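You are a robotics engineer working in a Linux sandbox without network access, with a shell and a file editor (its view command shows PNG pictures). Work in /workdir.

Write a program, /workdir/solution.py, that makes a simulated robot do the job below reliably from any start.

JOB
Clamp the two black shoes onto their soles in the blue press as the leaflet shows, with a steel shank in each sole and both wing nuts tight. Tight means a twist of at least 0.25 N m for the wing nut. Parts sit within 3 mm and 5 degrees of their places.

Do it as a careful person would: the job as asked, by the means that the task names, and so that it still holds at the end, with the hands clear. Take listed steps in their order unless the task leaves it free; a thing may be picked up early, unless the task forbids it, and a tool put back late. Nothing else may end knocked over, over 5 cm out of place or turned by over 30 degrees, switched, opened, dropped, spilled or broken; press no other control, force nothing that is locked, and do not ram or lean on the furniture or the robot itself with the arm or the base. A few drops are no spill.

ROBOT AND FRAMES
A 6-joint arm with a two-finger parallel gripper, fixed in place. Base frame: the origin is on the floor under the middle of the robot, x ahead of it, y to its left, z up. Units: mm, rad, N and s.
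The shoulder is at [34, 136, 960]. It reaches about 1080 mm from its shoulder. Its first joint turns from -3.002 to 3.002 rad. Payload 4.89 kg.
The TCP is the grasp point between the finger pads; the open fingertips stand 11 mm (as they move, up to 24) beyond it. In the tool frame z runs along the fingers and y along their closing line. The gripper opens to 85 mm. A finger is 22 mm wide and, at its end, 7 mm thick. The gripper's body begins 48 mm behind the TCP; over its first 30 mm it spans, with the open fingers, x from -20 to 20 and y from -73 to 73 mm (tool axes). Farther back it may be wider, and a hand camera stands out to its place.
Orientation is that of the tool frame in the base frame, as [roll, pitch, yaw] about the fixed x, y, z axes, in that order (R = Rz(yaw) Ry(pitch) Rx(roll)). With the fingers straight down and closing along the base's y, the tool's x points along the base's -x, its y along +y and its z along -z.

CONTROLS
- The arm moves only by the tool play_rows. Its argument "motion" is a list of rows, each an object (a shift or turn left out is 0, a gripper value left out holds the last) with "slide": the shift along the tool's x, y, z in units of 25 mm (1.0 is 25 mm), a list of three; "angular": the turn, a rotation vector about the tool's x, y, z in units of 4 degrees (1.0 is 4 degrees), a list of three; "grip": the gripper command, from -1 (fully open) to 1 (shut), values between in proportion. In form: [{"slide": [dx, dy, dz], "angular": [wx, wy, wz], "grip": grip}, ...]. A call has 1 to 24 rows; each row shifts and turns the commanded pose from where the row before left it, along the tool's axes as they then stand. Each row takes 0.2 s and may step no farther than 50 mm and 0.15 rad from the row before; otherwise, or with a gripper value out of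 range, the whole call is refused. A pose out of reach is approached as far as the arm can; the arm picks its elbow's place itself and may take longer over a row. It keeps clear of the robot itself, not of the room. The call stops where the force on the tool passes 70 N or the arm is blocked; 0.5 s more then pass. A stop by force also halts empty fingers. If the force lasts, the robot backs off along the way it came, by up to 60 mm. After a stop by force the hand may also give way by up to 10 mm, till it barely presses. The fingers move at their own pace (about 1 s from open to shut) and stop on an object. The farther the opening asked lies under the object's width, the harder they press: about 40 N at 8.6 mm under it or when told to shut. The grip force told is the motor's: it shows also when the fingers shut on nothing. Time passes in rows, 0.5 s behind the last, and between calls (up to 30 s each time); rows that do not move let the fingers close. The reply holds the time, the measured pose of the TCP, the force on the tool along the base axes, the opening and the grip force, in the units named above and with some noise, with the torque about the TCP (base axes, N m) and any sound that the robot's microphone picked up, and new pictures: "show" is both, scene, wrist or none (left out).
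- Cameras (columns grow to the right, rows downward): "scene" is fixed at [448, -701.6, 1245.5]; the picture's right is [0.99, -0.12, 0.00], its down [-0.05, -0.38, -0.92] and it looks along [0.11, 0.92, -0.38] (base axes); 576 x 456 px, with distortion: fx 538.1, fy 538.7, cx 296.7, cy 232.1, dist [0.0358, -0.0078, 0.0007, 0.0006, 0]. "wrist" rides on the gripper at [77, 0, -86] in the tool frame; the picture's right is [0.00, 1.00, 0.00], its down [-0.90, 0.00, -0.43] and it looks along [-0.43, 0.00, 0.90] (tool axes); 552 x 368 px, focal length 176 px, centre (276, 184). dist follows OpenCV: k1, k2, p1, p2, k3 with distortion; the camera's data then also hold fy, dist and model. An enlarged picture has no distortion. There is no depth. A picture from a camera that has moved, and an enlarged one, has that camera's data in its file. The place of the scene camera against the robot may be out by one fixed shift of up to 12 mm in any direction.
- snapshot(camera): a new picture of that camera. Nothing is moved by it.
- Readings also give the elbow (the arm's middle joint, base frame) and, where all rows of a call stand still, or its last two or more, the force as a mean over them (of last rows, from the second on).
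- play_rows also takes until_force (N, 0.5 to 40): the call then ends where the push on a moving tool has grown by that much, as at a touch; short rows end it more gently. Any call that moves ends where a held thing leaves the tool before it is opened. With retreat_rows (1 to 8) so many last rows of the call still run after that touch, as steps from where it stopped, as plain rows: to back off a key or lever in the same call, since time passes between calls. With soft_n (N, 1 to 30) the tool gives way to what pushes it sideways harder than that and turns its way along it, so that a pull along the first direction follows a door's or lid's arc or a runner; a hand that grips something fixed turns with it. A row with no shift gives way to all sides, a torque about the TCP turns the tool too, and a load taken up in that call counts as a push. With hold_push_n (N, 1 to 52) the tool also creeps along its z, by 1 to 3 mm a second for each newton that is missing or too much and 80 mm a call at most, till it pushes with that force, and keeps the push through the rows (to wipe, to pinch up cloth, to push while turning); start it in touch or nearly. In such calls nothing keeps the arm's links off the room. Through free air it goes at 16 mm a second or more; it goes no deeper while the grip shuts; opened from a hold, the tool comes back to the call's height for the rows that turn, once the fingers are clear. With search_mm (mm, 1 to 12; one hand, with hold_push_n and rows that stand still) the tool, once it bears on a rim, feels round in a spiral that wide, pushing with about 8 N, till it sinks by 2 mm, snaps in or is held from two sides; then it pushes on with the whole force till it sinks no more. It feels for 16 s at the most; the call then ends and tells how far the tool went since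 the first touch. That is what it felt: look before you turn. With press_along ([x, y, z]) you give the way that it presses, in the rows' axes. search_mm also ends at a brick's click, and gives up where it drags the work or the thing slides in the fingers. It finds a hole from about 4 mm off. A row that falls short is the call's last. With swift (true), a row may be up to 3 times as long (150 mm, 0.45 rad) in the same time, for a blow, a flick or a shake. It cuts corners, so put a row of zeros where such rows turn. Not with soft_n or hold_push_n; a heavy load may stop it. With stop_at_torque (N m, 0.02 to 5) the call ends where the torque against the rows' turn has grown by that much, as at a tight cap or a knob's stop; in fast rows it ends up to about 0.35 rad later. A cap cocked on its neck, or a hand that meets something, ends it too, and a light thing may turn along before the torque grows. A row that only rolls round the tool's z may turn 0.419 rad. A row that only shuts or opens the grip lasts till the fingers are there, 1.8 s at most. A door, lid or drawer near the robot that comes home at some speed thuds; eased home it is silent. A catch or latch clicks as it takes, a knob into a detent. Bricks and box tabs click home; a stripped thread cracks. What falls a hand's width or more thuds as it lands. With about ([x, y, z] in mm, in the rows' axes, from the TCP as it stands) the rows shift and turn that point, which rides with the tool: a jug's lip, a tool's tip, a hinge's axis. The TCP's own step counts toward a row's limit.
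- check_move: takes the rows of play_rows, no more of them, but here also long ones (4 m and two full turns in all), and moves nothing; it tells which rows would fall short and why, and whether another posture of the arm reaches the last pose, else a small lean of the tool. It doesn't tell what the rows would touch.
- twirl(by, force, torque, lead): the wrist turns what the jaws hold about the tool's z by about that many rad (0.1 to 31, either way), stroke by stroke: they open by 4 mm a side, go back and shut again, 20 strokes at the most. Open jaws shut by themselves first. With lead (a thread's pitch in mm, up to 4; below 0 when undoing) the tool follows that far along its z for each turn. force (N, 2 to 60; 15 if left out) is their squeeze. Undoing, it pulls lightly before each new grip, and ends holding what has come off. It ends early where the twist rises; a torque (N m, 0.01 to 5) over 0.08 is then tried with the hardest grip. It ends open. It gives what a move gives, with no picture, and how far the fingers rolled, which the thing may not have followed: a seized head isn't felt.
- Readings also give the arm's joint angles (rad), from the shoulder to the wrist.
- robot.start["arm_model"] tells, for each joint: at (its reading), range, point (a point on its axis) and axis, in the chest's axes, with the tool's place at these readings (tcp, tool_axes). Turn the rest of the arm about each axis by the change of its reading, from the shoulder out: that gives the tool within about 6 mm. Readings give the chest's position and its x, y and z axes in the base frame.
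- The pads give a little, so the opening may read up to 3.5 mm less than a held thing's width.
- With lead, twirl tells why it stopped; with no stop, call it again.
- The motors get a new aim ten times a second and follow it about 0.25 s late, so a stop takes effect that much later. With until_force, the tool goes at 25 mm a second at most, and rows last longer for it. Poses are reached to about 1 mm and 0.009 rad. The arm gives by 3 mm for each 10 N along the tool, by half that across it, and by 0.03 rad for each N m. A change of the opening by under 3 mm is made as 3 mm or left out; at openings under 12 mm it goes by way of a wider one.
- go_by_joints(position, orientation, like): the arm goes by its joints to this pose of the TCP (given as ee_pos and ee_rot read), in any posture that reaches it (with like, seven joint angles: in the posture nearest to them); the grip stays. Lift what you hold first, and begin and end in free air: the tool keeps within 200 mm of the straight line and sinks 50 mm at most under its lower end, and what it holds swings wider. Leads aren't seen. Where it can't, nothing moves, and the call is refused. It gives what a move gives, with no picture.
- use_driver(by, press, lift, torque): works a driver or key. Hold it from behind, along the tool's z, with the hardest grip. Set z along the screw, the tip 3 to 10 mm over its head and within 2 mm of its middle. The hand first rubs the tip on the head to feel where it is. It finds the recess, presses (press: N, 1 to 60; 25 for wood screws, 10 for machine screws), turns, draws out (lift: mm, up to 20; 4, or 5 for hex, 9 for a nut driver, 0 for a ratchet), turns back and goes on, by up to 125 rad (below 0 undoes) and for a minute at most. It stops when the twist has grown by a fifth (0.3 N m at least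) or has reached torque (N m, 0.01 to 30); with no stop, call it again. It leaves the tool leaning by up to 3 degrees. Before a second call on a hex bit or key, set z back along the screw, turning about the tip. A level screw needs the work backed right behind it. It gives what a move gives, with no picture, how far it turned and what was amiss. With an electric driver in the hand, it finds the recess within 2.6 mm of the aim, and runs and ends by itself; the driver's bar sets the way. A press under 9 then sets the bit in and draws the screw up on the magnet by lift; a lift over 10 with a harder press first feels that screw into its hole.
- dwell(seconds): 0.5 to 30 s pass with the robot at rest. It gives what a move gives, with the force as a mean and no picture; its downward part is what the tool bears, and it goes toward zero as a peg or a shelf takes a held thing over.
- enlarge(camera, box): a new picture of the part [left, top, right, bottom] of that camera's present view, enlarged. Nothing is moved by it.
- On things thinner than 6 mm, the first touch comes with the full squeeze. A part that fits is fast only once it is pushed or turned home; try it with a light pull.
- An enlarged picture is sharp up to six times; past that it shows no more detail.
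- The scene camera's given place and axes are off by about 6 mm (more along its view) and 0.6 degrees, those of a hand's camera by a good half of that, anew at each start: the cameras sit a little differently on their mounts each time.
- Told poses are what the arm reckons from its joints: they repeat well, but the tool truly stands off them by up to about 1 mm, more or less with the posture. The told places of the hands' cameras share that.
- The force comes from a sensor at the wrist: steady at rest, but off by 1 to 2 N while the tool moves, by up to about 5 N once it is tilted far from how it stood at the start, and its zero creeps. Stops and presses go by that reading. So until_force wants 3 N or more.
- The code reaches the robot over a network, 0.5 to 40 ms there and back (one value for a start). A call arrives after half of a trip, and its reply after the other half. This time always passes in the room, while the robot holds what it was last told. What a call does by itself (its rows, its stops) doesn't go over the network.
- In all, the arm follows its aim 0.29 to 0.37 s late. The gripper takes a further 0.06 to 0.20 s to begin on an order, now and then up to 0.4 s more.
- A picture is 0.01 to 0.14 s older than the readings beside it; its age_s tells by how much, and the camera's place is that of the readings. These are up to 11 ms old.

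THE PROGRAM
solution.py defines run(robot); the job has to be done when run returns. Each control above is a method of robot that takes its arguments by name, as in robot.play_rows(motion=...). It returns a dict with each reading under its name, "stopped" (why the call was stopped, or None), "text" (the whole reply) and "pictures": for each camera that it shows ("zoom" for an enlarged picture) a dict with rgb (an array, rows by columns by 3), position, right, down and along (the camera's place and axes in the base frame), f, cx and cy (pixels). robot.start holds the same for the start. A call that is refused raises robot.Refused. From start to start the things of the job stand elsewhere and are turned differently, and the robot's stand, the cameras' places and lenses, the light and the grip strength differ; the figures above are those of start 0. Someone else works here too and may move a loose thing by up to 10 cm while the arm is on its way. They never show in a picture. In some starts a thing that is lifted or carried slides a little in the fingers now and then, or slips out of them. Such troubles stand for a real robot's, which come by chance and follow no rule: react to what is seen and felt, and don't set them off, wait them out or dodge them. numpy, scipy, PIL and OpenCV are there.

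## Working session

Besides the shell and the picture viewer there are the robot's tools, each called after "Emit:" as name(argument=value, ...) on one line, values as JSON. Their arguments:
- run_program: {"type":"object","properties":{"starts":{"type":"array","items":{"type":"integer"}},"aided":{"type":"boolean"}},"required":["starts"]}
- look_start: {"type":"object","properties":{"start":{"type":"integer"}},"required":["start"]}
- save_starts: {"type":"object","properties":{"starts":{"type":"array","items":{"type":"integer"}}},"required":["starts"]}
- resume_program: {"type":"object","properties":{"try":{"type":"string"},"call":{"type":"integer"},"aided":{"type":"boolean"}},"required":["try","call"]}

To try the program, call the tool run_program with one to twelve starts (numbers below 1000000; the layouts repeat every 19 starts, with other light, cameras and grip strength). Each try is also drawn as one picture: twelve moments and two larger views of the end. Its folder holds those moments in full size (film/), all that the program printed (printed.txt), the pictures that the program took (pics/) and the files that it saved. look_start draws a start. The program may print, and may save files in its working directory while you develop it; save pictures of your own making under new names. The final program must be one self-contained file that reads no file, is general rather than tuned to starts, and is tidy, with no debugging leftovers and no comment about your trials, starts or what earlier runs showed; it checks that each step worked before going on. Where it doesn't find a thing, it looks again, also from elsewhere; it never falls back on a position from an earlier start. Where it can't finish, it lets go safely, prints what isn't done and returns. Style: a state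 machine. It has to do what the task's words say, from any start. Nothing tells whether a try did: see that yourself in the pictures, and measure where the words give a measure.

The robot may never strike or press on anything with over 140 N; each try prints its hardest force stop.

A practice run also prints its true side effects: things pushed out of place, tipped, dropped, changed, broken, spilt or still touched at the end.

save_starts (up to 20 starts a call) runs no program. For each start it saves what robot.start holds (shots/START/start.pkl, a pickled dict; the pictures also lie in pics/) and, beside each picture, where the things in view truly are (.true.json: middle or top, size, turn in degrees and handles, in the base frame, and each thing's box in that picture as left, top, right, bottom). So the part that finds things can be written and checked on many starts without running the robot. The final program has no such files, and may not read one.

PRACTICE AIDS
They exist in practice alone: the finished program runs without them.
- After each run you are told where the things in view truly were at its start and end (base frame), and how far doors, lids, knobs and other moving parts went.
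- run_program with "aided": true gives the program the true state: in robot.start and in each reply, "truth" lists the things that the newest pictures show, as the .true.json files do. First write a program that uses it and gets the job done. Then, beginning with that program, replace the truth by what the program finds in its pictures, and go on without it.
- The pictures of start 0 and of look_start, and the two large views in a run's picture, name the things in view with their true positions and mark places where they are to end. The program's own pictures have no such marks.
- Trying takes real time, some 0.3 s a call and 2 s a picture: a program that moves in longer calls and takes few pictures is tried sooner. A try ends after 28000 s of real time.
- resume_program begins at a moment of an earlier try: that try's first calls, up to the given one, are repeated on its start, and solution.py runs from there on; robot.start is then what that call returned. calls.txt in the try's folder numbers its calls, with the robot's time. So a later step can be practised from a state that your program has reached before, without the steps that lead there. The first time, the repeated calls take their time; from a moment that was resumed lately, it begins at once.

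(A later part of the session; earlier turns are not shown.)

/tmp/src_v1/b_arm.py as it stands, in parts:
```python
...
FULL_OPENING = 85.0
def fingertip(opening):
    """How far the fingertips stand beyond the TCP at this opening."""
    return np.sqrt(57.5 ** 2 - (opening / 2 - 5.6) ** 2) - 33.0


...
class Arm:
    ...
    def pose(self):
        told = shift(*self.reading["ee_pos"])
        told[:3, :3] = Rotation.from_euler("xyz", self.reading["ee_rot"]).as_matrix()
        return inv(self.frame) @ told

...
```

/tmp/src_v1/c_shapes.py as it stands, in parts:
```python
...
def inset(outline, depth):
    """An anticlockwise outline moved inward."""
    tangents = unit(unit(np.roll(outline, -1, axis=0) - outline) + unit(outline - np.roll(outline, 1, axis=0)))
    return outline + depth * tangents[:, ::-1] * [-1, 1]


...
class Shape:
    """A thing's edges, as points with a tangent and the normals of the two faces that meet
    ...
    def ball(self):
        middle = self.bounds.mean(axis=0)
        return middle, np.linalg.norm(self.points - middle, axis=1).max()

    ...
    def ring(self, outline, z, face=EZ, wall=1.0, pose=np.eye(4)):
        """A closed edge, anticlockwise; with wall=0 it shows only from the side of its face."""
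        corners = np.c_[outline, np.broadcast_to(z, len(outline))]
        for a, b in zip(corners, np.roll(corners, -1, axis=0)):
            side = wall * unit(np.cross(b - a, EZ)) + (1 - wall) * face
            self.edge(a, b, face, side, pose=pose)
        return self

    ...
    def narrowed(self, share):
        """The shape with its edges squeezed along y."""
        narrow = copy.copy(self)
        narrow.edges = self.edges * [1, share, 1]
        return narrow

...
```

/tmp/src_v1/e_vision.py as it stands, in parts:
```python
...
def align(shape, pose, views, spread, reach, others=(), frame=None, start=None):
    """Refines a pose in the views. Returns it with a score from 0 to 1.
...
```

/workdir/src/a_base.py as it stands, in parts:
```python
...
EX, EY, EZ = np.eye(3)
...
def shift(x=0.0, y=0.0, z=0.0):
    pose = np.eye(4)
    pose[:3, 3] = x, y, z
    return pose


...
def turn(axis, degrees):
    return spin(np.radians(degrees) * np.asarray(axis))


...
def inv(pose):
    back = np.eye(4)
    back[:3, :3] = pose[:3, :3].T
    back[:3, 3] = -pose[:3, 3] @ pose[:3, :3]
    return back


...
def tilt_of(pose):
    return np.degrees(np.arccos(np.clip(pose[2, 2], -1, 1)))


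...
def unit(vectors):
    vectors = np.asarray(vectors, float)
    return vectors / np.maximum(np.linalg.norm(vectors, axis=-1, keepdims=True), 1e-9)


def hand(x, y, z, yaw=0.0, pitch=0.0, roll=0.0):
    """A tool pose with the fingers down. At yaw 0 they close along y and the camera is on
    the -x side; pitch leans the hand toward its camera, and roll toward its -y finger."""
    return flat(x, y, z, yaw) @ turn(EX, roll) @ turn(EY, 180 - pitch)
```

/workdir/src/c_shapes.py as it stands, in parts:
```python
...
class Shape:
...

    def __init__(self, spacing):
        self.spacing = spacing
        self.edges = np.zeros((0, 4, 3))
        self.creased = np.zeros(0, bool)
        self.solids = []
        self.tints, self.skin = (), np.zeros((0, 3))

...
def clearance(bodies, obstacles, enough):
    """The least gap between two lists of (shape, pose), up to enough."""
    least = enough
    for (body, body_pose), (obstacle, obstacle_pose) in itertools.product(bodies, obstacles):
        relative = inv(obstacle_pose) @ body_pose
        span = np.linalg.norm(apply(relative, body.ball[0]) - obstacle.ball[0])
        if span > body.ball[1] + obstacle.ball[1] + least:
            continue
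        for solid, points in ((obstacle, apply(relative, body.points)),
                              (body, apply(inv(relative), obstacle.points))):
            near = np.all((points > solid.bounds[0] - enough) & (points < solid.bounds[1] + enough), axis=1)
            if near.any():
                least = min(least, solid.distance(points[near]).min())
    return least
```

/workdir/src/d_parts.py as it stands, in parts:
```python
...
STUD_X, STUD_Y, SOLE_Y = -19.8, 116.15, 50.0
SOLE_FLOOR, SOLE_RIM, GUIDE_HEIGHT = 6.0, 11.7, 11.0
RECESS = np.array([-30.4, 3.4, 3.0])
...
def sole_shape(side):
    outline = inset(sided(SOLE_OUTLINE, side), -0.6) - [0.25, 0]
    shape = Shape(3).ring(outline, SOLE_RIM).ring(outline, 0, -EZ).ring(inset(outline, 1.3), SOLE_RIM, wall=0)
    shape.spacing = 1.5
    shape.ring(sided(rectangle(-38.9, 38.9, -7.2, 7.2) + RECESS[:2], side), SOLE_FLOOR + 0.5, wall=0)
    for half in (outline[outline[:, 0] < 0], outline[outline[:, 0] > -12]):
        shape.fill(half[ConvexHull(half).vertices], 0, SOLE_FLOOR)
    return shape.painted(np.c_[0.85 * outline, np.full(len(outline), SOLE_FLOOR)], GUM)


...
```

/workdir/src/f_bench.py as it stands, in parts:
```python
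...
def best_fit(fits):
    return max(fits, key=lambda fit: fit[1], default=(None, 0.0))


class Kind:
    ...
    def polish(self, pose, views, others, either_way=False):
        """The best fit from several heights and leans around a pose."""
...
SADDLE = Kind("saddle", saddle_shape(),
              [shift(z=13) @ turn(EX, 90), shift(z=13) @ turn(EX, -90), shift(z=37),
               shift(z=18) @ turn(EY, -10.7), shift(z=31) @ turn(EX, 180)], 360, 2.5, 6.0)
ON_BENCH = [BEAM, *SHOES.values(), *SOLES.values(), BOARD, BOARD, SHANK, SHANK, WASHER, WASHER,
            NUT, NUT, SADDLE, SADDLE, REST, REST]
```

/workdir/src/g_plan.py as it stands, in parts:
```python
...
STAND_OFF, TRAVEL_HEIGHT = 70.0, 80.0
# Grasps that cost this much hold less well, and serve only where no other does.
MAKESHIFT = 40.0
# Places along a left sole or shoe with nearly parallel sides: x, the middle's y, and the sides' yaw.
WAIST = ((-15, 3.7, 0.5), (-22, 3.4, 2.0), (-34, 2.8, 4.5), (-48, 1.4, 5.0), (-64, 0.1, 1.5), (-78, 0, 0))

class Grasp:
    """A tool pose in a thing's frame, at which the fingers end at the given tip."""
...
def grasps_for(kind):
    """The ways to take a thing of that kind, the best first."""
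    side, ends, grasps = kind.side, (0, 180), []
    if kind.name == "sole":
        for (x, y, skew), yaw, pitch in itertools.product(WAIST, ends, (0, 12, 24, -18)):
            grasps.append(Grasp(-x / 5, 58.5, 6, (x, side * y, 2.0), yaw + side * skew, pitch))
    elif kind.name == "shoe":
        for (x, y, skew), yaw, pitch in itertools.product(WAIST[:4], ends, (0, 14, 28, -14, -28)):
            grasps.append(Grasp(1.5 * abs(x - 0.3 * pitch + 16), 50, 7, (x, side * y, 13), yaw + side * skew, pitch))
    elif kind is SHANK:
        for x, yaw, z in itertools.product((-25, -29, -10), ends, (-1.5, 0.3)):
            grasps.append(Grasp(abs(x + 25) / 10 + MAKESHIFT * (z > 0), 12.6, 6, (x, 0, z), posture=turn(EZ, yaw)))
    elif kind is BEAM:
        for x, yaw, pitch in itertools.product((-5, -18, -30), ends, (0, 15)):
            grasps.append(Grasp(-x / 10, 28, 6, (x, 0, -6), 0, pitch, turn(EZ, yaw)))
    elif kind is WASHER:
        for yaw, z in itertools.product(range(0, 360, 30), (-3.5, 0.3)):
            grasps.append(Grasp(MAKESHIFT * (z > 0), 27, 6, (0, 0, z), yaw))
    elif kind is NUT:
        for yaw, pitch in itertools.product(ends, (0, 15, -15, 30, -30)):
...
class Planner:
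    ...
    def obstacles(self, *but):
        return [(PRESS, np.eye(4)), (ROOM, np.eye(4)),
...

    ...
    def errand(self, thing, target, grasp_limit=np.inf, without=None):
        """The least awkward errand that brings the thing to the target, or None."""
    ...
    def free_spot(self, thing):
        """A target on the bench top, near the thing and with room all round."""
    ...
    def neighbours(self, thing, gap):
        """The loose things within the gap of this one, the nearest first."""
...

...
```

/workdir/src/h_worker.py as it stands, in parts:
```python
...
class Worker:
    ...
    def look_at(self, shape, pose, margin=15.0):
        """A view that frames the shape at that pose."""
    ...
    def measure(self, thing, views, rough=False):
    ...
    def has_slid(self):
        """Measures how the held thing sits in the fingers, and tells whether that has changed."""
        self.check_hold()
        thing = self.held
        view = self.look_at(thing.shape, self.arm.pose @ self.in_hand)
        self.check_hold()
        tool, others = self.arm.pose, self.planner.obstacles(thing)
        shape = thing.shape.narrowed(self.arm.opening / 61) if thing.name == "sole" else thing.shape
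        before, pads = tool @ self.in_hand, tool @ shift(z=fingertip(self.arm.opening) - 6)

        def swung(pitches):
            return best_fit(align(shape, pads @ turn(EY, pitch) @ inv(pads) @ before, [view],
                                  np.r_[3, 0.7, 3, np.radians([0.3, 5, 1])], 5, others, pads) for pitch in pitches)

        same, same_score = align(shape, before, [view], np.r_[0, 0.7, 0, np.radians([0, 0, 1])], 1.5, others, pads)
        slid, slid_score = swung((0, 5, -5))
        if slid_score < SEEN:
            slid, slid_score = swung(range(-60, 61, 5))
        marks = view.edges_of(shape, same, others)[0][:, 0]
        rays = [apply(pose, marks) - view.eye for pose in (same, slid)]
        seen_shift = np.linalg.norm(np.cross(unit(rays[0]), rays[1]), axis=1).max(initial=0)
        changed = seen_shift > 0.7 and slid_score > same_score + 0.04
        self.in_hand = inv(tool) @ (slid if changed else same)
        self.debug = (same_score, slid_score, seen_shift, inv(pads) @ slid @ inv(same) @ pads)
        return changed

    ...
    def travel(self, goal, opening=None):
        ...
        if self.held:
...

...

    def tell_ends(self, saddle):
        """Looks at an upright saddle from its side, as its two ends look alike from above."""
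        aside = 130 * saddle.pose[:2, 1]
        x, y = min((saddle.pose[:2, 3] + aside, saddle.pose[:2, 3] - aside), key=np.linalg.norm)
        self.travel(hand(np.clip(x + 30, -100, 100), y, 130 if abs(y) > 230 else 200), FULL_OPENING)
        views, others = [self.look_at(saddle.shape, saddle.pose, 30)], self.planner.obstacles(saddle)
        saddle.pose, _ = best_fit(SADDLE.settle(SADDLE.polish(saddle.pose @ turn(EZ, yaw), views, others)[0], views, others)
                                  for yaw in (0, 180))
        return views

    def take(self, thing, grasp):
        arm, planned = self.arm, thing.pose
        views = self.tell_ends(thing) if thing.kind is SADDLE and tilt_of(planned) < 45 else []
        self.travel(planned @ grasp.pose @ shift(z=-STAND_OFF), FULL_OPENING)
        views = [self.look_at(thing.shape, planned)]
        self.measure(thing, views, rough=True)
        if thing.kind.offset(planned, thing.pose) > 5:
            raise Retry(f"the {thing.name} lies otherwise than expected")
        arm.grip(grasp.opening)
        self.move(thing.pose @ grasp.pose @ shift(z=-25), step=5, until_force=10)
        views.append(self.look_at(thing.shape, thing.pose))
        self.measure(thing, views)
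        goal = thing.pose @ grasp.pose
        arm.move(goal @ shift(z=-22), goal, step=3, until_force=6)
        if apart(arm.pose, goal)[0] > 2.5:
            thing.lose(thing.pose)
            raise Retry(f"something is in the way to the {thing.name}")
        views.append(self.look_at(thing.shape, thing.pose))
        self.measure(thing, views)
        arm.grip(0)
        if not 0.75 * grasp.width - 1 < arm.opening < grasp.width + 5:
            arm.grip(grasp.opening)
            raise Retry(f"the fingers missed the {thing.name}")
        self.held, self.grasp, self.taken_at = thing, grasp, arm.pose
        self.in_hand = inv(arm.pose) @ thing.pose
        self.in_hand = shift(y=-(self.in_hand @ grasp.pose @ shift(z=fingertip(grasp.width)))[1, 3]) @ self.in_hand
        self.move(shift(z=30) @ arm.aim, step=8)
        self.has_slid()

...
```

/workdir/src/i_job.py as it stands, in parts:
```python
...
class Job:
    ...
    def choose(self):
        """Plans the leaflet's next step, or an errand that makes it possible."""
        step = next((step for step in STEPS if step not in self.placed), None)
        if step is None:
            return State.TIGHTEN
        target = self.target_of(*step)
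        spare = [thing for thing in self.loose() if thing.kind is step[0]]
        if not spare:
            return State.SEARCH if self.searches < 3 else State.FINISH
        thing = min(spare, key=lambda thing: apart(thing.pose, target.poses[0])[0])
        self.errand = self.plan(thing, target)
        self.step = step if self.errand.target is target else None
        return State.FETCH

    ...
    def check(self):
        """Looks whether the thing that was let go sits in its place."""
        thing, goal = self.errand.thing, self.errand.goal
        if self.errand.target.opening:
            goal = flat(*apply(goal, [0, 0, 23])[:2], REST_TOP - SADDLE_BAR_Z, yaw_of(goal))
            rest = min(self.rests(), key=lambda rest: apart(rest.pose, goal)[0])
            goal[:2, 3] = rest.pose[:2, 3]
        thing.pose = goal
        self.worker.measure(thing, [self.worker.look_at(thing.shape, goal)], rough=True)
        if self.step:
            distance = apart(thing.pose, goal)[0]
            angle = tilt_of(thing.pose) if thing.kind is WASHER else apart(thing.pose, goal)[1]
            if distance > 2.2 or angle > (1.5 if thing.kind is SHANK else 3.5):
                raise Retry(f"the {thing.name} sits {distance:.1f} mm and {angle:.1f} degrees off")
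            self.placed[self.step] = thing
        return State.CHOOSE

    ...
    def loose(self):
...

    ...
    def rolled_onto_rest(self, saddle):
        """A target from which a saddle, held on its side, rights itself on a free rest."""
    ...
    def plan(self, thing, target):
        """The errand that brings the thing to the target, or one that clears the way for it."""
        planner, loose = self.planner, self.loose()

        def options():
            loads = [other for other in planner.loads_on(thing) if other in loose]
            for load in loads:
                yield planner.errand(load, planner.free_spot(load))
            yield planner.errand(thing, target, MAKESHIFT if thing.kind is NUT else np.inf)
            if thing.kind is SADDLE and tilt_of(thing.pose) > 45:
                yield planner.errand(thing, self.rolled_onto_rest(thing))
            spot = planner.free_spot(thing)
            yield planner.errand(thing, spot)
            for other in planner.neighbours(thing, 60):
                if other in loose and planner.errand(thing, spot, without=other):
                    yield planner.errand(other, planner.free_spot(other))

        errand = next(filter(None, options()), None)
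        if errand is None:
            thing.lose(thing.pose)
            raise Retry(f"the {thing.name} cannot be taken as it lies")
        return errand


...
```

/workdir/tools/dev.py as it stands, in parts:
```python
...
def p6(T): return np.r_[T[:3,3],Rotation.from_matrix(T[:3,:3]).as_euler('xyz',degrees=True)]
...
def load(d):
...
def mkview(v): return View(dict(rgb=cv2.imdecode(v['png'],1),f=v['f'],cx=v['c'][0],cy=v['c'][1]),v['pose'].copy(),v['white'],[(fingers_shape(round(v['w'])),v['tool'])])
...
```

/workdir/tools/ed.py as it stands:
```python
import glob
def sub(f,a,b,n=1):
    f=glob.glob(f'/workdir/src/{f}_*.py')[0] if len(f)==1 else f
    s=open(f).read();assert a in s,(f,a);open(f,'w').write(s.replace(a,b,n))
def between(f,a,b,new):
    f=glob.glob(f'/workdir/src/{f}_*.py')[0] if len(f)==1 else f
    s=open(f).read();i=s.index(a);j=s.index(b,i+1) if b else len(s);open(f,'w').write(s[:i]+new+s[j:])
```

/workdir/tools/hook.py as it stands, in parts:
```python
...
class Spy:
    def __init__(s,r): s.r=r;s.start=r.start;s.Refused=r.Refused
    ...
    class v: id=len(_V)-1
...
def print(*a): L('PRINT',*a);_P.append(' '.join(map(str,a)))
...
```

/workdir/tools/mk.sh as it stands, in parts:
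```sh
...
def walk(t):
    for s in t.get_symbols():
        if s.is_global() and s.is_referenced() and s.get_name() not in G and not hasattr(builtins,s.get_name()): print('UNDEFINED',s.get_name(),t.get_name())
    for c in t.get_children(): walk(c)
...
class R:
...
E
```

Emit:
run_program(starts=[16,12], aided=true)

```text
start 16: the program ran to its end; ended at 532 s after 368 calls; force stops 0; side effects: none; picture: runs/022_start16/film.png
truly, at the start (base frame, mm): left gum cup sole middle [306.0, 581.0, 746.0], turned 45.0 degrees; left black shoe without sole middle [244.0, 678.0, 777.0], turned 44.0 degrees; press saddle middle [147.0, 751.0, 777.0], turned 53.0 degrees; steel shank middle [95.0, 560.0, 759.0], turned -45.0 degrees; press washer middle [155.0, 500.0, 759.0], turned -45.0 degrees; right gum cup sole middle [670.0, 217.0, 746.0], turned 45.0 degrees; right black shoe without sole middle [750.0, 139.0, 777.0], turned 44.0 degrees; press saddle middle [909.0, 128.0, 752.0], turned 31.0 degrees; steel shank middle [523.0, 110.0, 759.0], turned -45.0 degrees; press washer middle [583.0, 51.0, 759.0], turned -45.0 degrees; press beam middle [314.0, 474.0, 749.0], turned 45.0 degrees; wing nut middle [73.0, 512.0, 751.0], turned -57.0 degrees; wing nut middle [652.0, 137.0, 751.0], turned -135.0 degrees; right hardware board middle [570.0, 64.0, 752.0], turned -45.0 degrees; leaflet middle [603.0, 514.0, 873.0], turned -45.0 degrees
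truly, at the end (base frame, mm): left gum cup sole middle [408.0, 388.0, 768.0], turned 45.0 degrees; left black shoe without sole middle [244.0, 678.0, 777.0], turned 44.0 degrees; press saddle middle [147.0, 751.0, 777.0], turned 53.0 degrees; steel shank middle [385.0, 368.0, 770.0], turned -135.0 degrees; press washer middle [155.0, 500.0, 759.0], turned -45.0 degrees; right gum cup sole middle [477.0, 319.0, 768.0], turned 46.0 degrees; right black shoe without sole middle [750.0, 139.0, 777.0], turned 44.0 degrees; press saddle middle [909.0, 128.0, 752.0], turned 31.0 degrees; steel shank middle [384.0, 370.0, 767.0], turned 45.0 degrees; press washer middle [583.0, 51.0, 759.0], turned -45.0 degrees; press beam middle [314.0, 474.0, 749.0], turned 45.0 degrees; wing nut middle [73.0, 512.0, 751.0], turned -57.0 degrees; wing nut middle [652.0, 137.0, 751.0], turned -135.0 degrees; leaflet middle [603.0, 514.0, 873.0], turned -45.0 degrees; left hardware board middle [142.0, 513.0, 752.0], turned -45.0 degrees
truly, parts that move: far heel flap of the upper turns from 110 (shut) to 0 (open) degrees: -0 at the start, -0 to -0 on the way, -0 at the end; heel end flap of the upper turns from 110 (shut) to 0 (open) degrees: -0 at the start, -0 to -0 on the way, -0 at the end
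13 Not done: the left shank is not in place

start 12: the program ran to its end; ended at 537 s after 366 calls; force stops 0; side effects: none; picture: runs/022_start12/film.png
truly, at the start (base frame, mm): left gum cup sole middle [412.0, 617.0, 746.0], turned 45.0 degrees; left black shoe without sole middle [337.0, 700.0, 777.0], turned 48.0 degrees; press saddle middle [268.0, 751.0, 777.0], turned 47.0 degrees; steel shank middle [202.0, 592.0, 759.0], turned -51.0 degrees; press washer middle [256.0, 527.0, 759.0], turned -51.0 degrees; right gum cup sole middle [776.0, 253.0, 746.0], turned 45.0 degrees; right black shoe without sole middle [889.0, 213.0, 777.0], turned 43.0 degrees; press saddle middle [912.0, 69.0, 777.0], turned 51.0 degrees; steel shank middle [632.0, 147.0, 759.0], turned -45.0 degrees; press washer middle [691.0, 87.0, 759.0], turned -45.0 degrees; press beam middle [420.0, 509.0, 749.0], turned 45.0 degrees; wing nut middle [393.0, 624.0, 757.0], turned -166.0 degrees; wing nut middle [818.0, 299.0, 757.0], turned -154.0 degrees; right hardware board middle [679.0, 100.0, 752.0], turned -45.0 degrees
truly, at the end (base frame, mm): left gum cup sole middle [515.0, 423.0, 768.0], turned 46.0 degrees; left black shoe without sole middle [337.0, 700.0, 777.0], turned 48.0 degrees; press saddle middle [268.0, 751.0, 777.0], turned 47.0 degrees; steel shank middle [494.0, 402.0, 770.0], turned -135.0 degrees; press washer middle [256.0, 527.0, 759.0], turned -51.0 degrees; right gum cup sole middle [584.0, 355.0, 768.0], turned 45.0 degrees; right black shoe without sole middle [889.0, 213.0, 777.0], turned 43.0 degrees; press saddle middle [912.0, 69.0, 777.0], turned 51.0 degrees; steel shank middle [491.0, 404.0, 767.0], turned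 45.0 degrees; press washer middle [691.0, 87.0, 759.0], turned -45.0 degrees; press beam middle [420.0, 509.0, 749.0], turned 45.0 degrees; wing nut middle [138.0, 658.0, 751.0], turned -135.0 degrees; wing nut middle [788.0, 92.0, 751.0], turned -45.0 degrees; left saddle rest middle [269.0, 752.0, 766.0], turned 47.0 degrees; left hardware board middle [244.0, 541.0, 752.0], turned -51.0 degrees
truly, parts that move: heel end flap of the upper turns from 110 (shut) to 0 (open) degrees: -0 at the start, -0 to -0 on the way, -0 at the end; far heel flap of the upper turns from 110 (shut) to 0 (open) degrees: -0 at the start, -0 to -0 on the way, -0 at the end
7 Not done: the left shank is not in place
```

```bash
cd /workdir && cat > tools/lg.sh <<'EOF'
# lg.sh RUN [from to]  : overview, or all lines of these calls
f=$(ls -d /workdir/runs/$1* | head -1)/log.txt
if [ -z "$2" ]; then grep -E "TAKE|RETRY|SLID|NEWPOS|Error|PRINT (the|Not|Done)" $f | grep -vE "NEWPOS.*(flap|last|rest|board|leaflet)" | sed -E 's/ tool .*//; s/TAKE ([a-z ]+) (-?[0-9]+)\.[0-9] (-?[0-9]+)\.[0-9] (-?[0-9]+).*/TAKE \1 \2 \3 \4/; s/ v \[.*s=/ s=/; s/; the commanded.*//' | cut -c1-120 | tr -s ' ' | tr '\n' ';'; echo
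else awk -v a=$2 -v b=$3 '$1>=a && $1<=b' $f | sed -E "s/\{'until_force': ([0-9]+)\}/uf\1/; s/stopped in row ([0-9]+): dF.*/STOP\1/; s/-0\.0\b/0/g" | tr -s ' ' | cut -c1-${4:-150}; fi
EOF
bash tools/lg.sh 022_start16; bash tools/lg.sh 022_start12
```

```text
 34 TAKE sole 64 257 0; 48 #21 SLID 0.78 1.4 [-0.5 -0.0 -1.2 -0.4 0.5 0.2] sole s=0.69 | err [-1.2 0.6 2.1] 0.1 tilt 0; 64 TAKE sole 64 -257 0; 79 #30 SLID 0.65 8.6 [-4.4 0.6 6.9 -0.4 -1.5 0.9] sole s=0.38 | err [-6.6 -0.3 -4.3] 0.4 tilt 1; 95 RETRY the sole sits 3.8 mm and 1.8 degrees off; 97 TAKE sole 2 -47 22;133 TAKE shank -114 -229 18;160 RETRY the shank is not where it should be;168 RETRY the shank cannot be taken as it lies;197 RETRY the shank cannot be taken as it lies;226 RETRY the shank cannot be taken as it lies;255 TAKE shank -99 390 18;283 RETRY the shank sits 2.8 mm and 0.0 degrees off;285 TAKE shank -30 52 27;315 RETRY the shank sits 9.4 mm and 3.5 degrees off;317 TAKE shank -33 52 33;328 NEWPOS steel shank [-30.1 50.7 30. ] 180 0;329 RETRY the fingers missed the shank;331 TAKE shank -32 52 30;334 RETRY the shank lies otherwise than expected;336 TAKE shank -39 50 44;348 RETRY the fingers missed the shank;350 TAKE shank -36 51 41;353 RETRY the shank lies otherwise than expected;355 TAKE shank -39 52 49;367 RETRY the fingers missed the shank;368 PRINT Not done: the left shank is not in place;
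 34 TAKE wing nut 56 276 6; 67 TAKE sole 64 258 0; 81 #30 SLID 0.77 1.8 [-1.0 -0.0 -1.1 -0.5 0.4 0.4] sole s=0.66 | err [-0.6 0.3 1.2] 0.6 tilt 0; 98 TAKE wing nut 127 -254 6;127 TAKE sole 64 -257 -0;141 #48 SLID 0.76 1.4 [-0.5 0.0 -1.3 0.1 0.6 -0.2] sole s=0.68 | err [-0.5 -0.1 1.3] -0.3 tilt 0;157 TAKE shank -111 -230 17;187 RETRY the shank is not where it should be;216 TAKE shank -101 388 18;250 RETRY the shank sits 2.7 mm and 0.1 degrees off;252 TAKE shank -30 53 27;286 RETRY the shank sits 3.1 mm and 0.1 degrees off;288 TAKE shank -30 52 28;317 RETRY the shank sits 2.6 mm and 0.3 degrees off;319 TAKE shank -29 53 27;330 NEWPOS steel shank [-29.9 48.2 29.9] 179 2;331 RETRY the fingers missed the shank;333 TAKE shank -29 53 28;336 RETRY the shank is not where it should be;366 PRINT Not done: the left shank is not in place;
```

```bash
cd /workdir && bash tools/lg.sh 022_start12 172 216 | grep -v ==;  bash tools/lg.sh 022_start16 75 95 | grep '#'; python3 tools/sv.py 022_start12 3 600 $(grep -E "^18[0-9].*#.*shank" runs/022_start12/log.txt | sed -E 's/.*#([0-9]+).*/\1/' | tail -3); cp v/a.png v/b.png; python3 tools/sv.py 022_start16 3 600 29 30 21; python3 tools/mont.py v/c.png 1 1 v/b.png v/a.png
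```

```text
174 #58 held 0.76 0.4 [-1.1 -0.1 1.1 0.0 -0.5 -0.1] shank v [39] -30.9 53.4 61.4 0 0.1 179.3 s=0.68 | err [-0.4 0.2 -0.4] 0.3 tilt 0
175 play uf10 -53.9 53.0 60.6 0 -0.2 -0.3 w 12.5 ff 20.7 F [ 0.8 -0.5 -0. ] M [0.06, 0.11, 0.02] 
181 #59 held 0.80 0.4 [-0.5 -0.1 0.1 0 0 -0.1] shank v [40] -29.9 53.1 34.4 -0.1 -0.2 179.5 s=0.72 | err [-0. -0.8 -0.4] -0.6 tilt 0
182 play uf7 -54.3 53.2 52.5 0.1 0.0 -0.3 w 12.5 ff 20.7 F [ 1.1 -0.6 0.7] M [0.09, 0.15, 0.04] 
183 play -54.3 53.2 52.5 0.1 0.0 -0.3 w 25.5 ff 0.2 F [ 0.7 -0.6 0.4] M [0.06, 0.07, 0.03] 
187 #60 polish shank v [41] -29.9 53.1 25.1 0.0 0.0 179.6 s=0.00 | err [-0. -0.8 -0.7] -0.4 tilt 0
187 #61 settle shank v [41] -29.9 53.1 25.1 0.0 0.0 179.6 s=0.00 | err [-0. -0.8 -0.7] -0.4 tilt 0
187 RETRY the shank is not where it should be
187 PRINT CHECK: the shank is not where it should be
195 #61 search shank v [43] None s=0.00 
195 #61 search rest v [43] None s=0.00 
216 #61 search shank v [50] None s=0.00 
216 #62 search rest v [50] 6.8 453.4 0.2 -0.1 0.4 -178.2 s=0.45 | err [-52.3 -0.9 0.1] 179.7 tilt 0
216 TAKE shank -101.7 388.3 18.3 0.6 -0.2 84.4 tool -103.9 363.3 41.2 0.6 -0.2 84.4 w 12.6 cpu 61
 75 #29 settle sole v [16] 64.4 -257.7 0.1 0 0 -0.2 s=0.81 | err [-0.2 0.6 -0.1] -0.2 tilt 0
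 79 #30 SLID 0.65 8.6 [-4.4 0.6 6.9 -0.4 -1.5 0.9] sole v [17] 55.7 -257.8 22.8 0.0 1.5 0.4 s=0.38 | err [-6.6 -0.3 -4.3] 0.4 tilt 1
 82 #31 held 0.66 1.7 [-1.0 0.2 1.2 0.1 -0.2 0.3] sole v [18] -0.3 -49.2 62.8 0.1 -0.1 -0.1 s=0.65 | err [-6.3 0.4 -5.3] -0.1 tilt 2
 89 #32 held 0.67 4.9 [-0.4 -0.1 1.3 -0.2 2.2 -0.1] sole v [19] 0.3 -49.9 35.6 -0.1 -0.1 -0.1 s=0.66 | err [-6.4 0.4 -4.5] -0.1 tilt 2
 95 #34 settle sole v [20] 2.6 -47.2 22.3 0 0 -1.8 s=0.82 | err [0.2 0.3 0.2] 0.2 tilt 0
```

View /workdir/v/c.png

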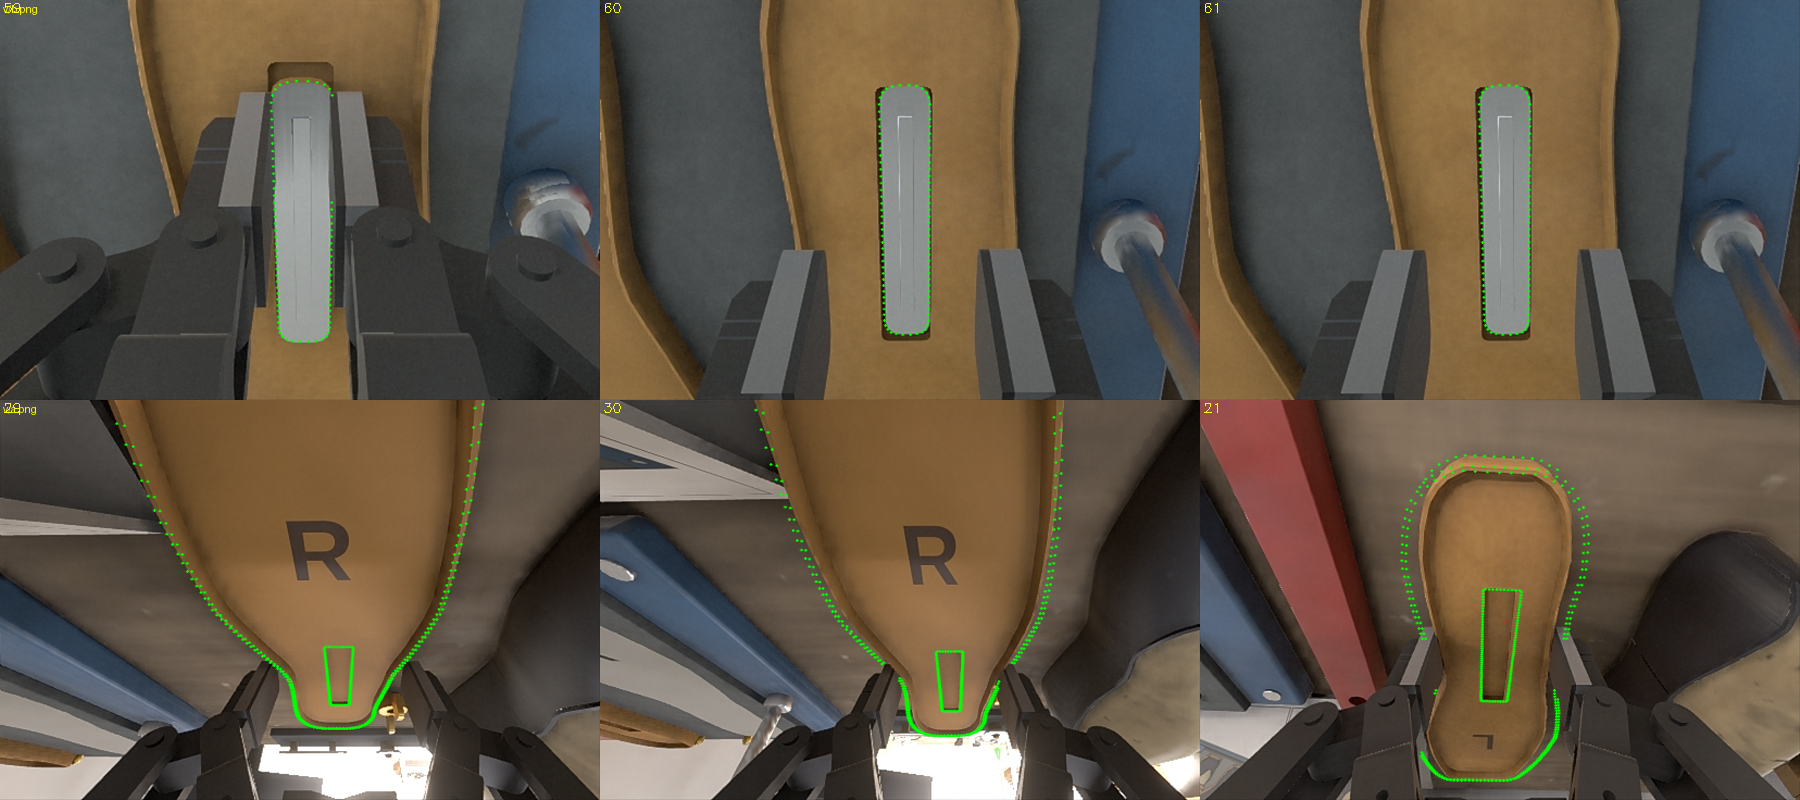

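```bash
cd /workdir && cat > /tmp/t.py <<'EOF'
exec(open('/workdir/tools/dev.py').read())
for run,n in (('022_start16',21),('022_start12',30),('022_start12',48),('020_start12',39)):
    V,F=load(run);_,si,T,ids=F[n];v=V[ids[0]];view=mkview(v);pre=V[ids[0]-1]
    before=v['tool']@v['in_hand'];pads=v['tool']@shift(z=fingertip(v['w'])-6)
    print(run,v['w'],p6(inv(pre['tool'])@F[n-1][2])-p6(v['in_hand']))
    for d in (58,59,60,61,62):
        S=ON_BENCH[si].shape.narrowed(v['w']/d)
        a,sa=align(S,before,[view],np.r_[0,.7,0,np.radians([0,0,2])],3,(),pads)
        b,sb=align(S,before,[view],np.r_[3,.7,3,np.radians([.3,5,2])],3,(),pads)
        print('  ',d,round(sa,2),round(sb,2),p6(inv(before)@b))
EOF
python3 /tmp/t.py
```

```text
022_start16 49.5 [ 0.09 -0.38 -1.25 -0.02  0.    0.12]
   58 0.68 0.81 [ 1.62  1.58 -1.43 -0.16 -0.45  1.98]
   59 0.76 0.83 [ 1.14  1.57 -0.52 -0.09 -0.06  2.  ]
   60 0.78 0.83 [ 0.7   1.58  0.21 -0.01  0.23  2.03]
   61 0.69 0.78 [ 0.26  1.57  0.92 -0.1   0.51  2.06]
   62 0.67 0.74 [-0.22  1.49  2.07 -0.01  0.94  2.03]
022_start12 51.2 [-0.09 -0.51 -1.48  0.4   0.14  0.08]
   58 0.64 0.75 [ 2.03  1.36 -1.51  0.02 -0.7   1.68]
   59 0.69 0.78 [ 1.58  1.36 -0.42  0.02 -0.31  1.69]
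   60 0.73 0.79 [ 1.16  1.33  0.38  0.05 -0.03  1.69]
   61 0.66 0.75 [ 0.76  1.35  1.12 -0.03  0.23  1.74]
   62 0.6 0.72 [0.39 1.24 2.16 0.08 0.42 1.65]
022_start12 51.2 [ 0.16  0.26 -1.52  0.04 -0.23 -0.12]
   58 0.67 0.77 [ 1.03 -1.04 -0.85  0.39  0.14 -1.56]
   59 0.72 0.78 [ 0.76 -1.07 -0.21  0.36  0.26 -1.51]
   60 0.71 0.77 [ 0.54 -1.05  0.31  0.2   0.34 -1.4 ]
   61 0.69 0.75 [ 0.24 -0.94  0.96  0.09  0.51 -1.32]
   62 0.63 0.7 [-0.45 -0.75  2.79  0.18  1.16 -1.41]
020_start12 51.5 [-0.03 -0.17 -1.13  0.23  0.04  0.01]
   58 0.64 0.76 [ 2.05  1.47 -1.47 -0.03 -0.81  1.86]
   59 0.7 0.79 [ 1.61  1.45 -0.37  0.01 -0.44  1.85]
   60 0.73 0.8 [ 1.17  1.46  0.46 -0.02 -0.14  1.86]
   61 0.65 0.76 [ 0.77  1.47  1.26 -0.08  0.1   1.9 ]
   62 0.58 0.72 [0.44 1.36 2.17 0.03 0.28 1.79]
```

```bash
cd /workdir && python3 - <<'EOF'
exec(open('/workdir/tools/ed.py').read())
sub('c','''    def __init__(self, spacing):
        self.spacing = spacing
''','''    def __init__(self, spacing, hiding=True):
        self.spacing, self.hiding = spacing, hiding
''')
sub('d','shape = Shape(3).ring(outline, SOLE_RIM).ring(outline, 0, -EZ).ring(inset(outline, 1.3), SOLE_RIM, wall=0)','shape = Shape(3, hiding=False).ring(outline, SOLE_RIM).ring(outline, 0, -EZ)\n    shape.ring(inset(outline, 1.3), SOLE_RIM, wall=0)')
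sub('d','SOLE_FLOOR, SOLE_RIM, GUIDE_HEIGHT = 6.0, 11.7, 11.0','SOLE_FLOOR, SOLE_RIM, SOLE_WAIST, GUIDE_HEIGHT = 6.0, 11.7, 59.6, 11.0')
sub('e','            if near.any():\n                shown[near]','            if shape.hiding and near.any():\n                shown[near]')
sub('h','self.arm.opening / 61','self.arm.opening / SOLE_WAIST')
sub('g','MAKESHIFT = 40.0','MAKESHIFT = 100.0')
sub('g','# Grasps that cost this much hold less well, and serve only where no other does.','# Grasps that cost this much serve only to bring a thing to where it can be taken better.')
sub('g','(-34, 2.8, 4.5), (-48, 1.4, 5.0)','(-34, 2.8, 3.0), (-48, 1.4, 4.0)')
sub('g','Grasp(-x / 5, 58.5, 6,','Grasp(MAKESHIFT * (yaw > 0) - x / 4, SOLE_WAIST, 5.5,')
sub('g','Grasp(1.5 * abs(x - 0.3 * pitch + 16), 50, 7, (x, side * y, 13), yaw + side * skew, pitch))','Grasp(cost, 50, 7, (x, side * y, 13), yaw + side * skew, pitch))')
sub('g','            grasps.append(Grasp(cost, 50, 7,','            cost = MAKESHIFT * (yaw > 0) + 1.5 * abs(x - 0.3 * pitch + 16)\n            grasps.append(Grasp(cost, 50, 7,')
sub('g','MAKESHIFT * (z > 0)','50 * (z > 0)',2)
between('h','    def tell_ends','        self.measure(thing, views, rough=True)\n        if thing.kind.offset','''    def look_aside(self, thing):
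        """A view of the thing from its side, which shows its height and how it leans."""
        across = 130 * unit(np.cross(thing.pose[:3, 0], EZ) if thing.shape.ball[1] > 30 else EY)
        x, y, z = min((thing.pose[:3, 3] + across, thing.pose[:3, 3] - across), key=lambda spot: np.hypot(spot[0] + 99, spot[1]))
        self.travel(hand(np.clip(x + 40, -100, 100), y, max(z + 80, 130 if abs(y) > 230 else 185)), FULL_OPENING)
        return self.look_at(thing.shape, thing.pose, 25)

    def tell_ends(self, saddle):
        """Finds which end of an upright saddle has the leg, which does not show from above."""
        views, others = [self.look_aside(saddle)], self.planner.obstacles(saddle)
        saddle.pose, _ = best_fit(SADDLE.polish(saddle.pose @ turn(EZ, yaw), views, others) for yaw in (0, 180))
        self.measure(saddle, views)

    def take(self, thing, grasp):
        arm, planned = self.arm, thing.pose
        if thing.kind is SADDLE and tilt_of(planned) < 45:
            self.tell_ends(thing)
        self.travel(planned @ grasp.pose @ shift(z=-STAND_OFF), FULL_OPENING)
        views = [self.look_at(thing.shape, planned)]
''')
sub('i','''        self.worker.measure(thing, [self.worker.look_at(thing.shape, goal)], rough=True)
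''','''        views = [self.worker.look_at(thing.shape, goal)]
        if self.step:
            views.append(self.worker.look_aside(thing))
        self.worker.measure(thing, views, rough=True)
''')
sub('i','''        spare = [thing for thing in self.loose() if thing.kind is step[0]]
        if not spare:''','''        spare = [thing for thing in self.things if thing.kind is step[0] and thing not in self.placed.values()]
        if any(thing.pose is None for thing in spare):''')
between('i','            yield planner.errand(thing, target, MAKESHIFT','        errand = next(filter','''            lying = thing.kind is SADDLE and tilt_of(thing.pose) > 45
            yield from cleared(self.rolled_onto_rest(thing) if lying else target, MAKESHIFT)
            yield from cleared(planner.free_spot(thing), np.inf)

        def cleared(where, grasp_limit):
            yield planner.errand(thing, where, grasp_limit)
            for other in planner.neighbours(thing, 60):
                if other in loose and planner.errand(thing, where, grasp_limit, without=other):
                    yield planner.errand(other, planner.free_spot(other))

''')
EOF
sed -i "s/and not hasattr(builtins,s.get_name())/and not hasattr(builtins,s.get_name()) and t.get_name()!='top'/" tools/mk.sh; bash tools/mk.sh
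```

```text
smoke ok
```

Emit:
run_program(starts=[16,12], aided=true)

```text
start 16: the program ran to its end; ended at 496 s after 338 calls; force stops 0; side effects: none; picture: runs/023_start16/film.png
truly, at the start (base frame, mm): left gum cup sole middle [306.0, 581.0, 746.0], turned 45.0 degrees; left black shoe without sole middle [244.0, 678.0, 777.0], turned 44.0 degrees; press saddle middle [147.0, 751.0, 777.0], turned 53.0 degrees; steel shank middle [95.0, 560.0, 759.0], turned -45.0 degrees; press washer middle [155.0, 500.0, 759.0], turned -45.0 degrees; right gum cup sole middle [670.0, 217.0, 746.0], turned 45.0 degrees; right black shoe without sole middle [750.0, 139.0, 777.0], turned 44.0 degrees; press saddle middle [909.0, 128.0, 752.0], turned 31.0 degrees; steel shank middle [523.0, 110.0, 759.0], turned -45.0 degrees; press washer middle [583.0, 51.0, 759.0], turned -45.0 degrees; press beam middle [314.0, 474.0, 749.0], turned 45.0 degrees; wing nut middle [73.0, 512.0, 751.0], turned -57.0 degrees; wing nut middle [652.0, 137.0, 751.0], turned -135.0 degrees; right hardware board middle [570.0, 64.0, 752.0], turned -45.0 degrees; leaflet middle [603.0, 514.0, 873.0], turned -45.0 degrees
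truly, at the end (base frame, mm): left gum cup sole middle [408.0, 388.0, 768.0], turned 45.0 degrees; left black shoe without sole middle [232.0, 689.0, 777.0], turned 45.0 degrees; press saddle middle [147.0, 751.0, 777.0], turned 53.0 degrees; steel shank middle [458.0, 294.0, 767.0], turned -135.0 degrees; press washer middle [155.0, 500.0, 759.0], turned -45.0 degrees; right gum cup sole middle [477.0, 319.0, 768.0], turned 45.0 degrees; right black shoe without sole middle [750.0, 139.0, 777.0], turned 44.0 degrees; press saddle middle [909.0, 128.0, 752.0], turned 31.0 degrees; steel shank middle [383.0, 369.0, 767.0], turned 45.0 degrees; press washer middle [583.0, 51.0, 759.0], turned -45.0 degrees; press beam middle [314.0, 474.0, 749.0], turned 45.0 degrees; wing nut middle [73.0, 512.0, 751.0], turned -57.0 degrees; wing nut middle [652.0, 137.0, 751.0], turned -135.0 degrees; left saddle rest middle [148.0, 752.0, 766.0], turned 53.0 degrees; left hardware board middle [142.0, 513.0, 752.0], turned -45.0 degrees
truly, parts that move: far heel flap of the upper turns from 110 (shut) to 0 (open) degrees: -0 at the start, -0 to -0 on the way, -0 at the end; heel end flap of the upper turns from 110 (shut) to 0 (open) degrees: -0 at the start, -0 to -0 on the way, -0 at the end
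13 Not done: the left shoe is not in place

start 12: the program ran to its end; ended at 688 s after 462 calls; force stops 0; side effects: none; picture: runs/023_start12/film.png
truly, at the start (base frame, mm): left gum cup sole middle [412.0, 617.0, 746.0], turned 45.0 degrees; left black shoe without sole middle [337.0, 700.0, 777.0], turned 48.0 degrees; press saddle middle [268.0, 751.0, 777.0], turned 47.0 degrees; steel shank middle [202.0, 592.0, 759.0], turned -51.0 degrees; press washer middle [256.0, 527.0, 759.0], turned -51.0 degrees; right gum cup sole middle [776.0, 253.0, 746.0], turned 45.0 degrees; right black shoe without sole middle [889.0, 213.0, 777.0], turned 43.0 degrees; press saddle middle [912.0, 69.0, 777.0], turned 51.0 degrees; steel shank middle [632.0, 147.0, 759.0], turned -45.0 degrees; press washer middle [691.0, 87.0, 759.0], turned -45.0 degrees; press beam middle [420.0, 509.0, 749.0], turned 45.0 degrees; wing nut middle [393.0, 624.0, 757.0], turned -166.0 degrees; wing nut middle [818.0, 299.0, 757.0], turned -154.0 degrees; right hardware board middle [679.0, 100.0, 752.0], turned -45.0 degrees
truly, at the end (base frame, mm): left gum cup sole middle [514.0, 424.0, 768.0], turned 45.0 degrees; left black shoe without sole middle [514.0, 425.0, 806.0], turned 45.0 degrees; press saddle middle [268.0, 751.0, 777.0], turned 47.0 degrees; press washer middle [256.0, 527.0, 759.0], turned -51.0 degrees; right gum cup sole middle [584.0, 353.0, 768.0], turned 45.0 degrees; right black shoe without sole middle [585.0, 352.0, 806.0], turned 45.0 degrees; press saddle middle [912.0, 69.0, 777.0], turned 51.0 degrees; press washer middle [691.0, 87.0, 759.0], turned -45.0 degrees; press beam middle [420.0, 509.0, 749.0], turned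 45.0 degrees; wing nut middle [138.0, 658.0, 751.0], turned -135.0 degrees; wing nut middle [788.0, 92.0, 751.0], turned -45.0 degrees; leaflet middle [709.0, 550.0, 873.0], turned -45.0 degrees; right hardware board middle [679.0, 100.0, 752.0], turned -45.0 degrees
truly, parts that move: heel end flap of the upper turns from 110 (shut) to 0 (open) degrees: -0 at the start, -0 to -0 on the way, -0 at the end; far heel flap of the upper turns from 110 (shut) to 0 (open) degrees: -0 at the start, -0 to -0 on the way, -0 at the end
13 Not done: the right shoe is not in place
```

```bash
cd /workdir; bash tools/lg.sh 023_start16; bash tools/lg.sh 023_start12
```

```text
 34 TAKE sole 64 258 1; 48 #21 SLID 0.80 0.8 [-0.5 -0.1 -0.1 -0.6 0.1 0.4] sole s=0.73 | err [-0.1 0.5 0.1] 0.5 tilt 0; 68 TAKE sole 63 -257 0;106 TAKE shank -115 -229 18;139 TAKE shank -98 390 19;171 TAKE shoe 90 370 0;183 RETRY the fingers missed the shoe;185 TAKE shoe 90 369 -0;197 RETRY the fingers missed the shoe;199 TAKE shoe 90 371 -0;210 NEWPOS left black shoe without sole [ 90.3 373.8 36.9] 0 0;211 RETRY the fingers missed the shoe;213 TAKE shoe 90 373 -0;225 RETRY the fingers missed the shoe;227 TAKE shoe 90 374 -0;239 RETRY the fingers missed the shoe;241 TAKE shoe 89 375 -0;252 NEWPOS left black shoe without sole [ 89.6 377.3 36.9] 0 0;253 RETRY the fingers missed the shoe;255 TAKE shoe 89 376 -0;267 RETRY the fingers missed the shoe;269 TAKE shoe 89 377 -0;281 RETRY the fingers missed the shoe;283 TAKE shoe 89 379 -0;294 NEWPOS left black shoe without sole [ 89.6 381.5 36.9] 0 0;295 RETRY the fingers missed the shoe;297 TAKE shoe 89 380 -0;309 RETRY the fingers missed the shoe;311 TAKE shoe 89 381 -0;323 RETRY the fingers missed the shoe;325 TAKE shoe 89 383 -0;336 NEWPOS left black shoe without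 sole [ 89.6 385.8 36.9] 0 0;337 RETRY the fingers missed the shoe;338 PRINT Not done: the left shoe is not in place;
 34 TAKE wing nut 55 275 6; 61 TAKE sole 64 258 0; 75 #30 SLID 0.78 0.8 [-0.4 -0.1 -0.2 -0.7 0.1 0.4] sole s=0.72 | err [-0.9 -0.3 1.3] 0.4 tilt 0; 97 TAKE wing nut 127 -254 6;130 TAKE sole 64 -257 -0;144 #48 SLID 0.79 1.2 [-0.7 0.2 -0.5 0.1 0.4 0.1] sole s=0.73 | err [-0.7 -0.3 1. ] -0.5 tilt 0;161 TAKE shank -112 -230 17;194 TAKE shank -101 388 18;229 TAKE shoe 70 370 -0;246 #76 SLID 0.57 1.5 [-0.1 -0.0 -0.8 -0.6 -0.2 0.8] shoe s=0.52 | err [0.3 2.4 1.3] 1.3 tilt 0;263 TAKE shoe 116 -366 -0;277 #84 SLID 0.56 5.6 [1.0 -1.0 2.2 0.2 3.0 0.8] shoe s=0.49 | err [ 1. -1.3 -3.7] -1.1 tilt 0;288 #86 SLID 0.59 0.8 [0.2 -0.4 0.8 0.4 0.3 0.0] shoe s=0.53 | err [ 2. -2.8 -4.8] -0.9 tilt 3;307 RETRY the shoe sits 3.6 mm and 3.9 degrees off;309 TAKE shoe 0 -47 30;321 RETRY the fingers missed the shoe;323 TAKE shoe 0 -46 30;335 RETRY the fingers missed the shoe;337 TAKE shoe 0 -47 30;349 RETRY the fingers missed the shoe;351 TAKE shoe 0 -49 28;362 NEWPOS right black shoe without sole [ -0.4 -50.8 65.9] 0 0;363 RETRY the fingers missed the shoe;365 TAKE shoe 0 -50 28;377 RETRY the fingers missed the shoe;379 TAKE shoe -0 -51 28;391 RETRY the fingers missed the shoe;393 TAKE shoe -0 -52 28;405 RETRY the fingers missed the shoe;407 TAKE shoe -0 -52 28;419 RETRY the fingers missed the shoe;421 TAKE shoe -0 -52 28;433 RETRY the fingers missed the shoe;435 TAKE shoe -0 -52 28;447 RETRY the fingers missed the shoe;449 TAKE shoe -0 -52 28;461 RETRY the fingers missed the shoe;462 PRINT Not done: the right shoe is not in place;
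```

```bash
cd /workdir && bash tools/lg.sh 023_start16 180 184;  bash tools/lg.sh 023_start12 238 321 | grep -E "#|ff 2[0-9].*[0-9]\] $|STOP" | grep -v uf10;  python3 tools/sv.py 023_start12 3 600 75 76 78 83 84 86
```

```text
181 #56 settle shoe v [41] 90.6 369.8 -0.1 0 0 -0.7 s=0.70 | err [ 0.4 -0.2 0.5] 0.4 tilt 0
182 play 85.2 373.7 36.3 -0.1 28.0 0 w 55.8 ff 37.8 F [-0.5 -0.6 1. ] M [0.06, -0.21, -0.01] 
183 play 85.2 373.7 36.3 -0.1 28.0 0 w 64.7 ff 0.1 F [-0.7 -0.1 0.5] M [0.01, -0.13, 0] 
183 RETRY the fingers missed the shoe
183 PRINT FETCH: the fingers missed the shoe
183 == RECOVER cpu 48 
239 #74 settle shoe v [55] 70.3 369.6 -0.3 0.0 0 2.6 s=0.61 | err [ 0.4 -0.2 0.3] -0.4 tilt 0
240 play 38.3 371.1 37.2 -0.4 -27.7 4.6 w 48.9 ff 20.5 F [-1.4 -0.6 4.5] M [-0.26, 0.15, -0.01] 
243 #75 held 0.57 3.0 [0.1 1.4 -0.4 -0.2 0.1 -1.3] shoe v [56] 70.3 369.5 28.1 0.6 -0.2 2.4 s=0.54 | err [ 0.3 -0.6 -0.3] -0.7 tilt 1
246 #76 SLID 0.57 1.5 [-0.1 0 -0.8 -0.6 -0.2 0.8] shoe v [57] 0.7 53.2 65.7 0 -0.4 1.3 s=0.52 | err [0.3 2.4 1.3] 1.3 tilt 0
253 #77 held 0.54 0.7 [0.1 0.3 0.3 -0.1 0.2 -0.2] shoe v [58] 0.5 50.4 37.6 -0.1 0.1 -0.3 s=0.54 | err [0.4 2.5 1.2] 1.6 tilt 0
254 play uf7 -31.7 52.4 67.8 -0.4 -27.8 0.6 w 48.9 ff 20.9 F [0.7 2.4 0.3] M [-0.07, 0.17, 0.06] STOP7
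263 #79 settle shoe v [60] 0.6 49.9 28.5 0.0 0.0 -0.3 s=0.64 | err [-0.3 -0.3 0.1] -0.3 tilt 0
266 #81 settle shoe v [61] 116.8 -366.3 0 0.0 0 -2.3 s=0.66 | err [ 0.4 -0.4 0.6] -0.4 tilt 0
270 #82 settle shoe v [62] 116.9 -366.4 -0.1 0.0 0 -2.4 s=0.60 | err [ 0.5 -0.6 0.6] -0.4 tilt 0
273 #83 settle shoe v [63] 116.9 -366.4 0.0 0.0 0 -2.4 s=0.61 | err [ 0.4 -0.6 0.6] -0.4 tilt 0
274 play 84.7 -368.2 37.3 0.1 -27.7 -4.6 w 48.9 ff 20.5 F [ 1.3 -0. 5.2] M [0.12, 0.74, 0.01] 
277 #84 SLID 0.56 5.6 [1.0 -1.0 2.2 0.2 3.0 0.8] shoe v [64] 116.4 -367.6 24.7 0.2 2.7 -3.0 s=0.49 | err [ 1. -1.3 -3.7] -1.1 tilt 0
280 #85 held 0.52 0.2 [-0.1 -0.2 0.1 0.3 0.1 0.2] shoe v [65] -0.1 -49.0 65.3 0.3 -0.1 0.3 s=0.54 | err [ 1.1 -1.5 -3.1] -0.8 tilt 3
288 #86 SLID 0.59 0.8 [0.2 -0.4 0.8 0.4 0.3 0.0] shoe v [66] -0.1 -49.8 36.6 0.1 0.4 0.1 s=0.53 | err [ 2. -2.8 -4.8] -0.9 tilt 3
297 #87 held 0.54 0.5 [0.1 -0.3 0.3 0.1 0.3 0.4] shoe v [67] 0.2 -49.1 37.8 0.1 0.1 0.7 s=0.47 | err [ 2.2 -2.1 -4.5] -1.3 tilt 3
298 play uf7 -32.6 -50.7 69.4 0.2 -30.6 -0.3 w 48.9 ff 20.8 F [0.1 0.7 1.1] M [-0.02, 0.32, -0.03] STOP7
307 #89 settle shoe v [69] 0.3 -47.0 30.7 3.7 -0.6 1.5 s=0.68 | err [-0.3 -0.3 0.3] -0.5 tilt 4
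312 #91 settle shoe v [70] 0.9 -46.2 30.6 4.6 -1.2 1.5 s=0.76 | err [-0.1 -0.1 0.1] -0.5 tilt 4
316 #92 settle shoe v [71] 0.8 -46.6 30.9 4.0 -1.5 1.5 s=0.75 | err [-0.3 -0.1 0.4] -0.6 tilt 4
319 #93 settle shoe v [72] 0.7 -46.9 30.9 3.8 -1.4 1.6 s=0.76 | err [-0.4 -0.2 0.5] -0.5 tilt 4
320 play -5.4 -53.0 67.3 4.4 26.5 3.0 w 55.1 ff 20.6 F [-0.1 -1. -1. ] M [0.18, 0.04, -0.06] 
```

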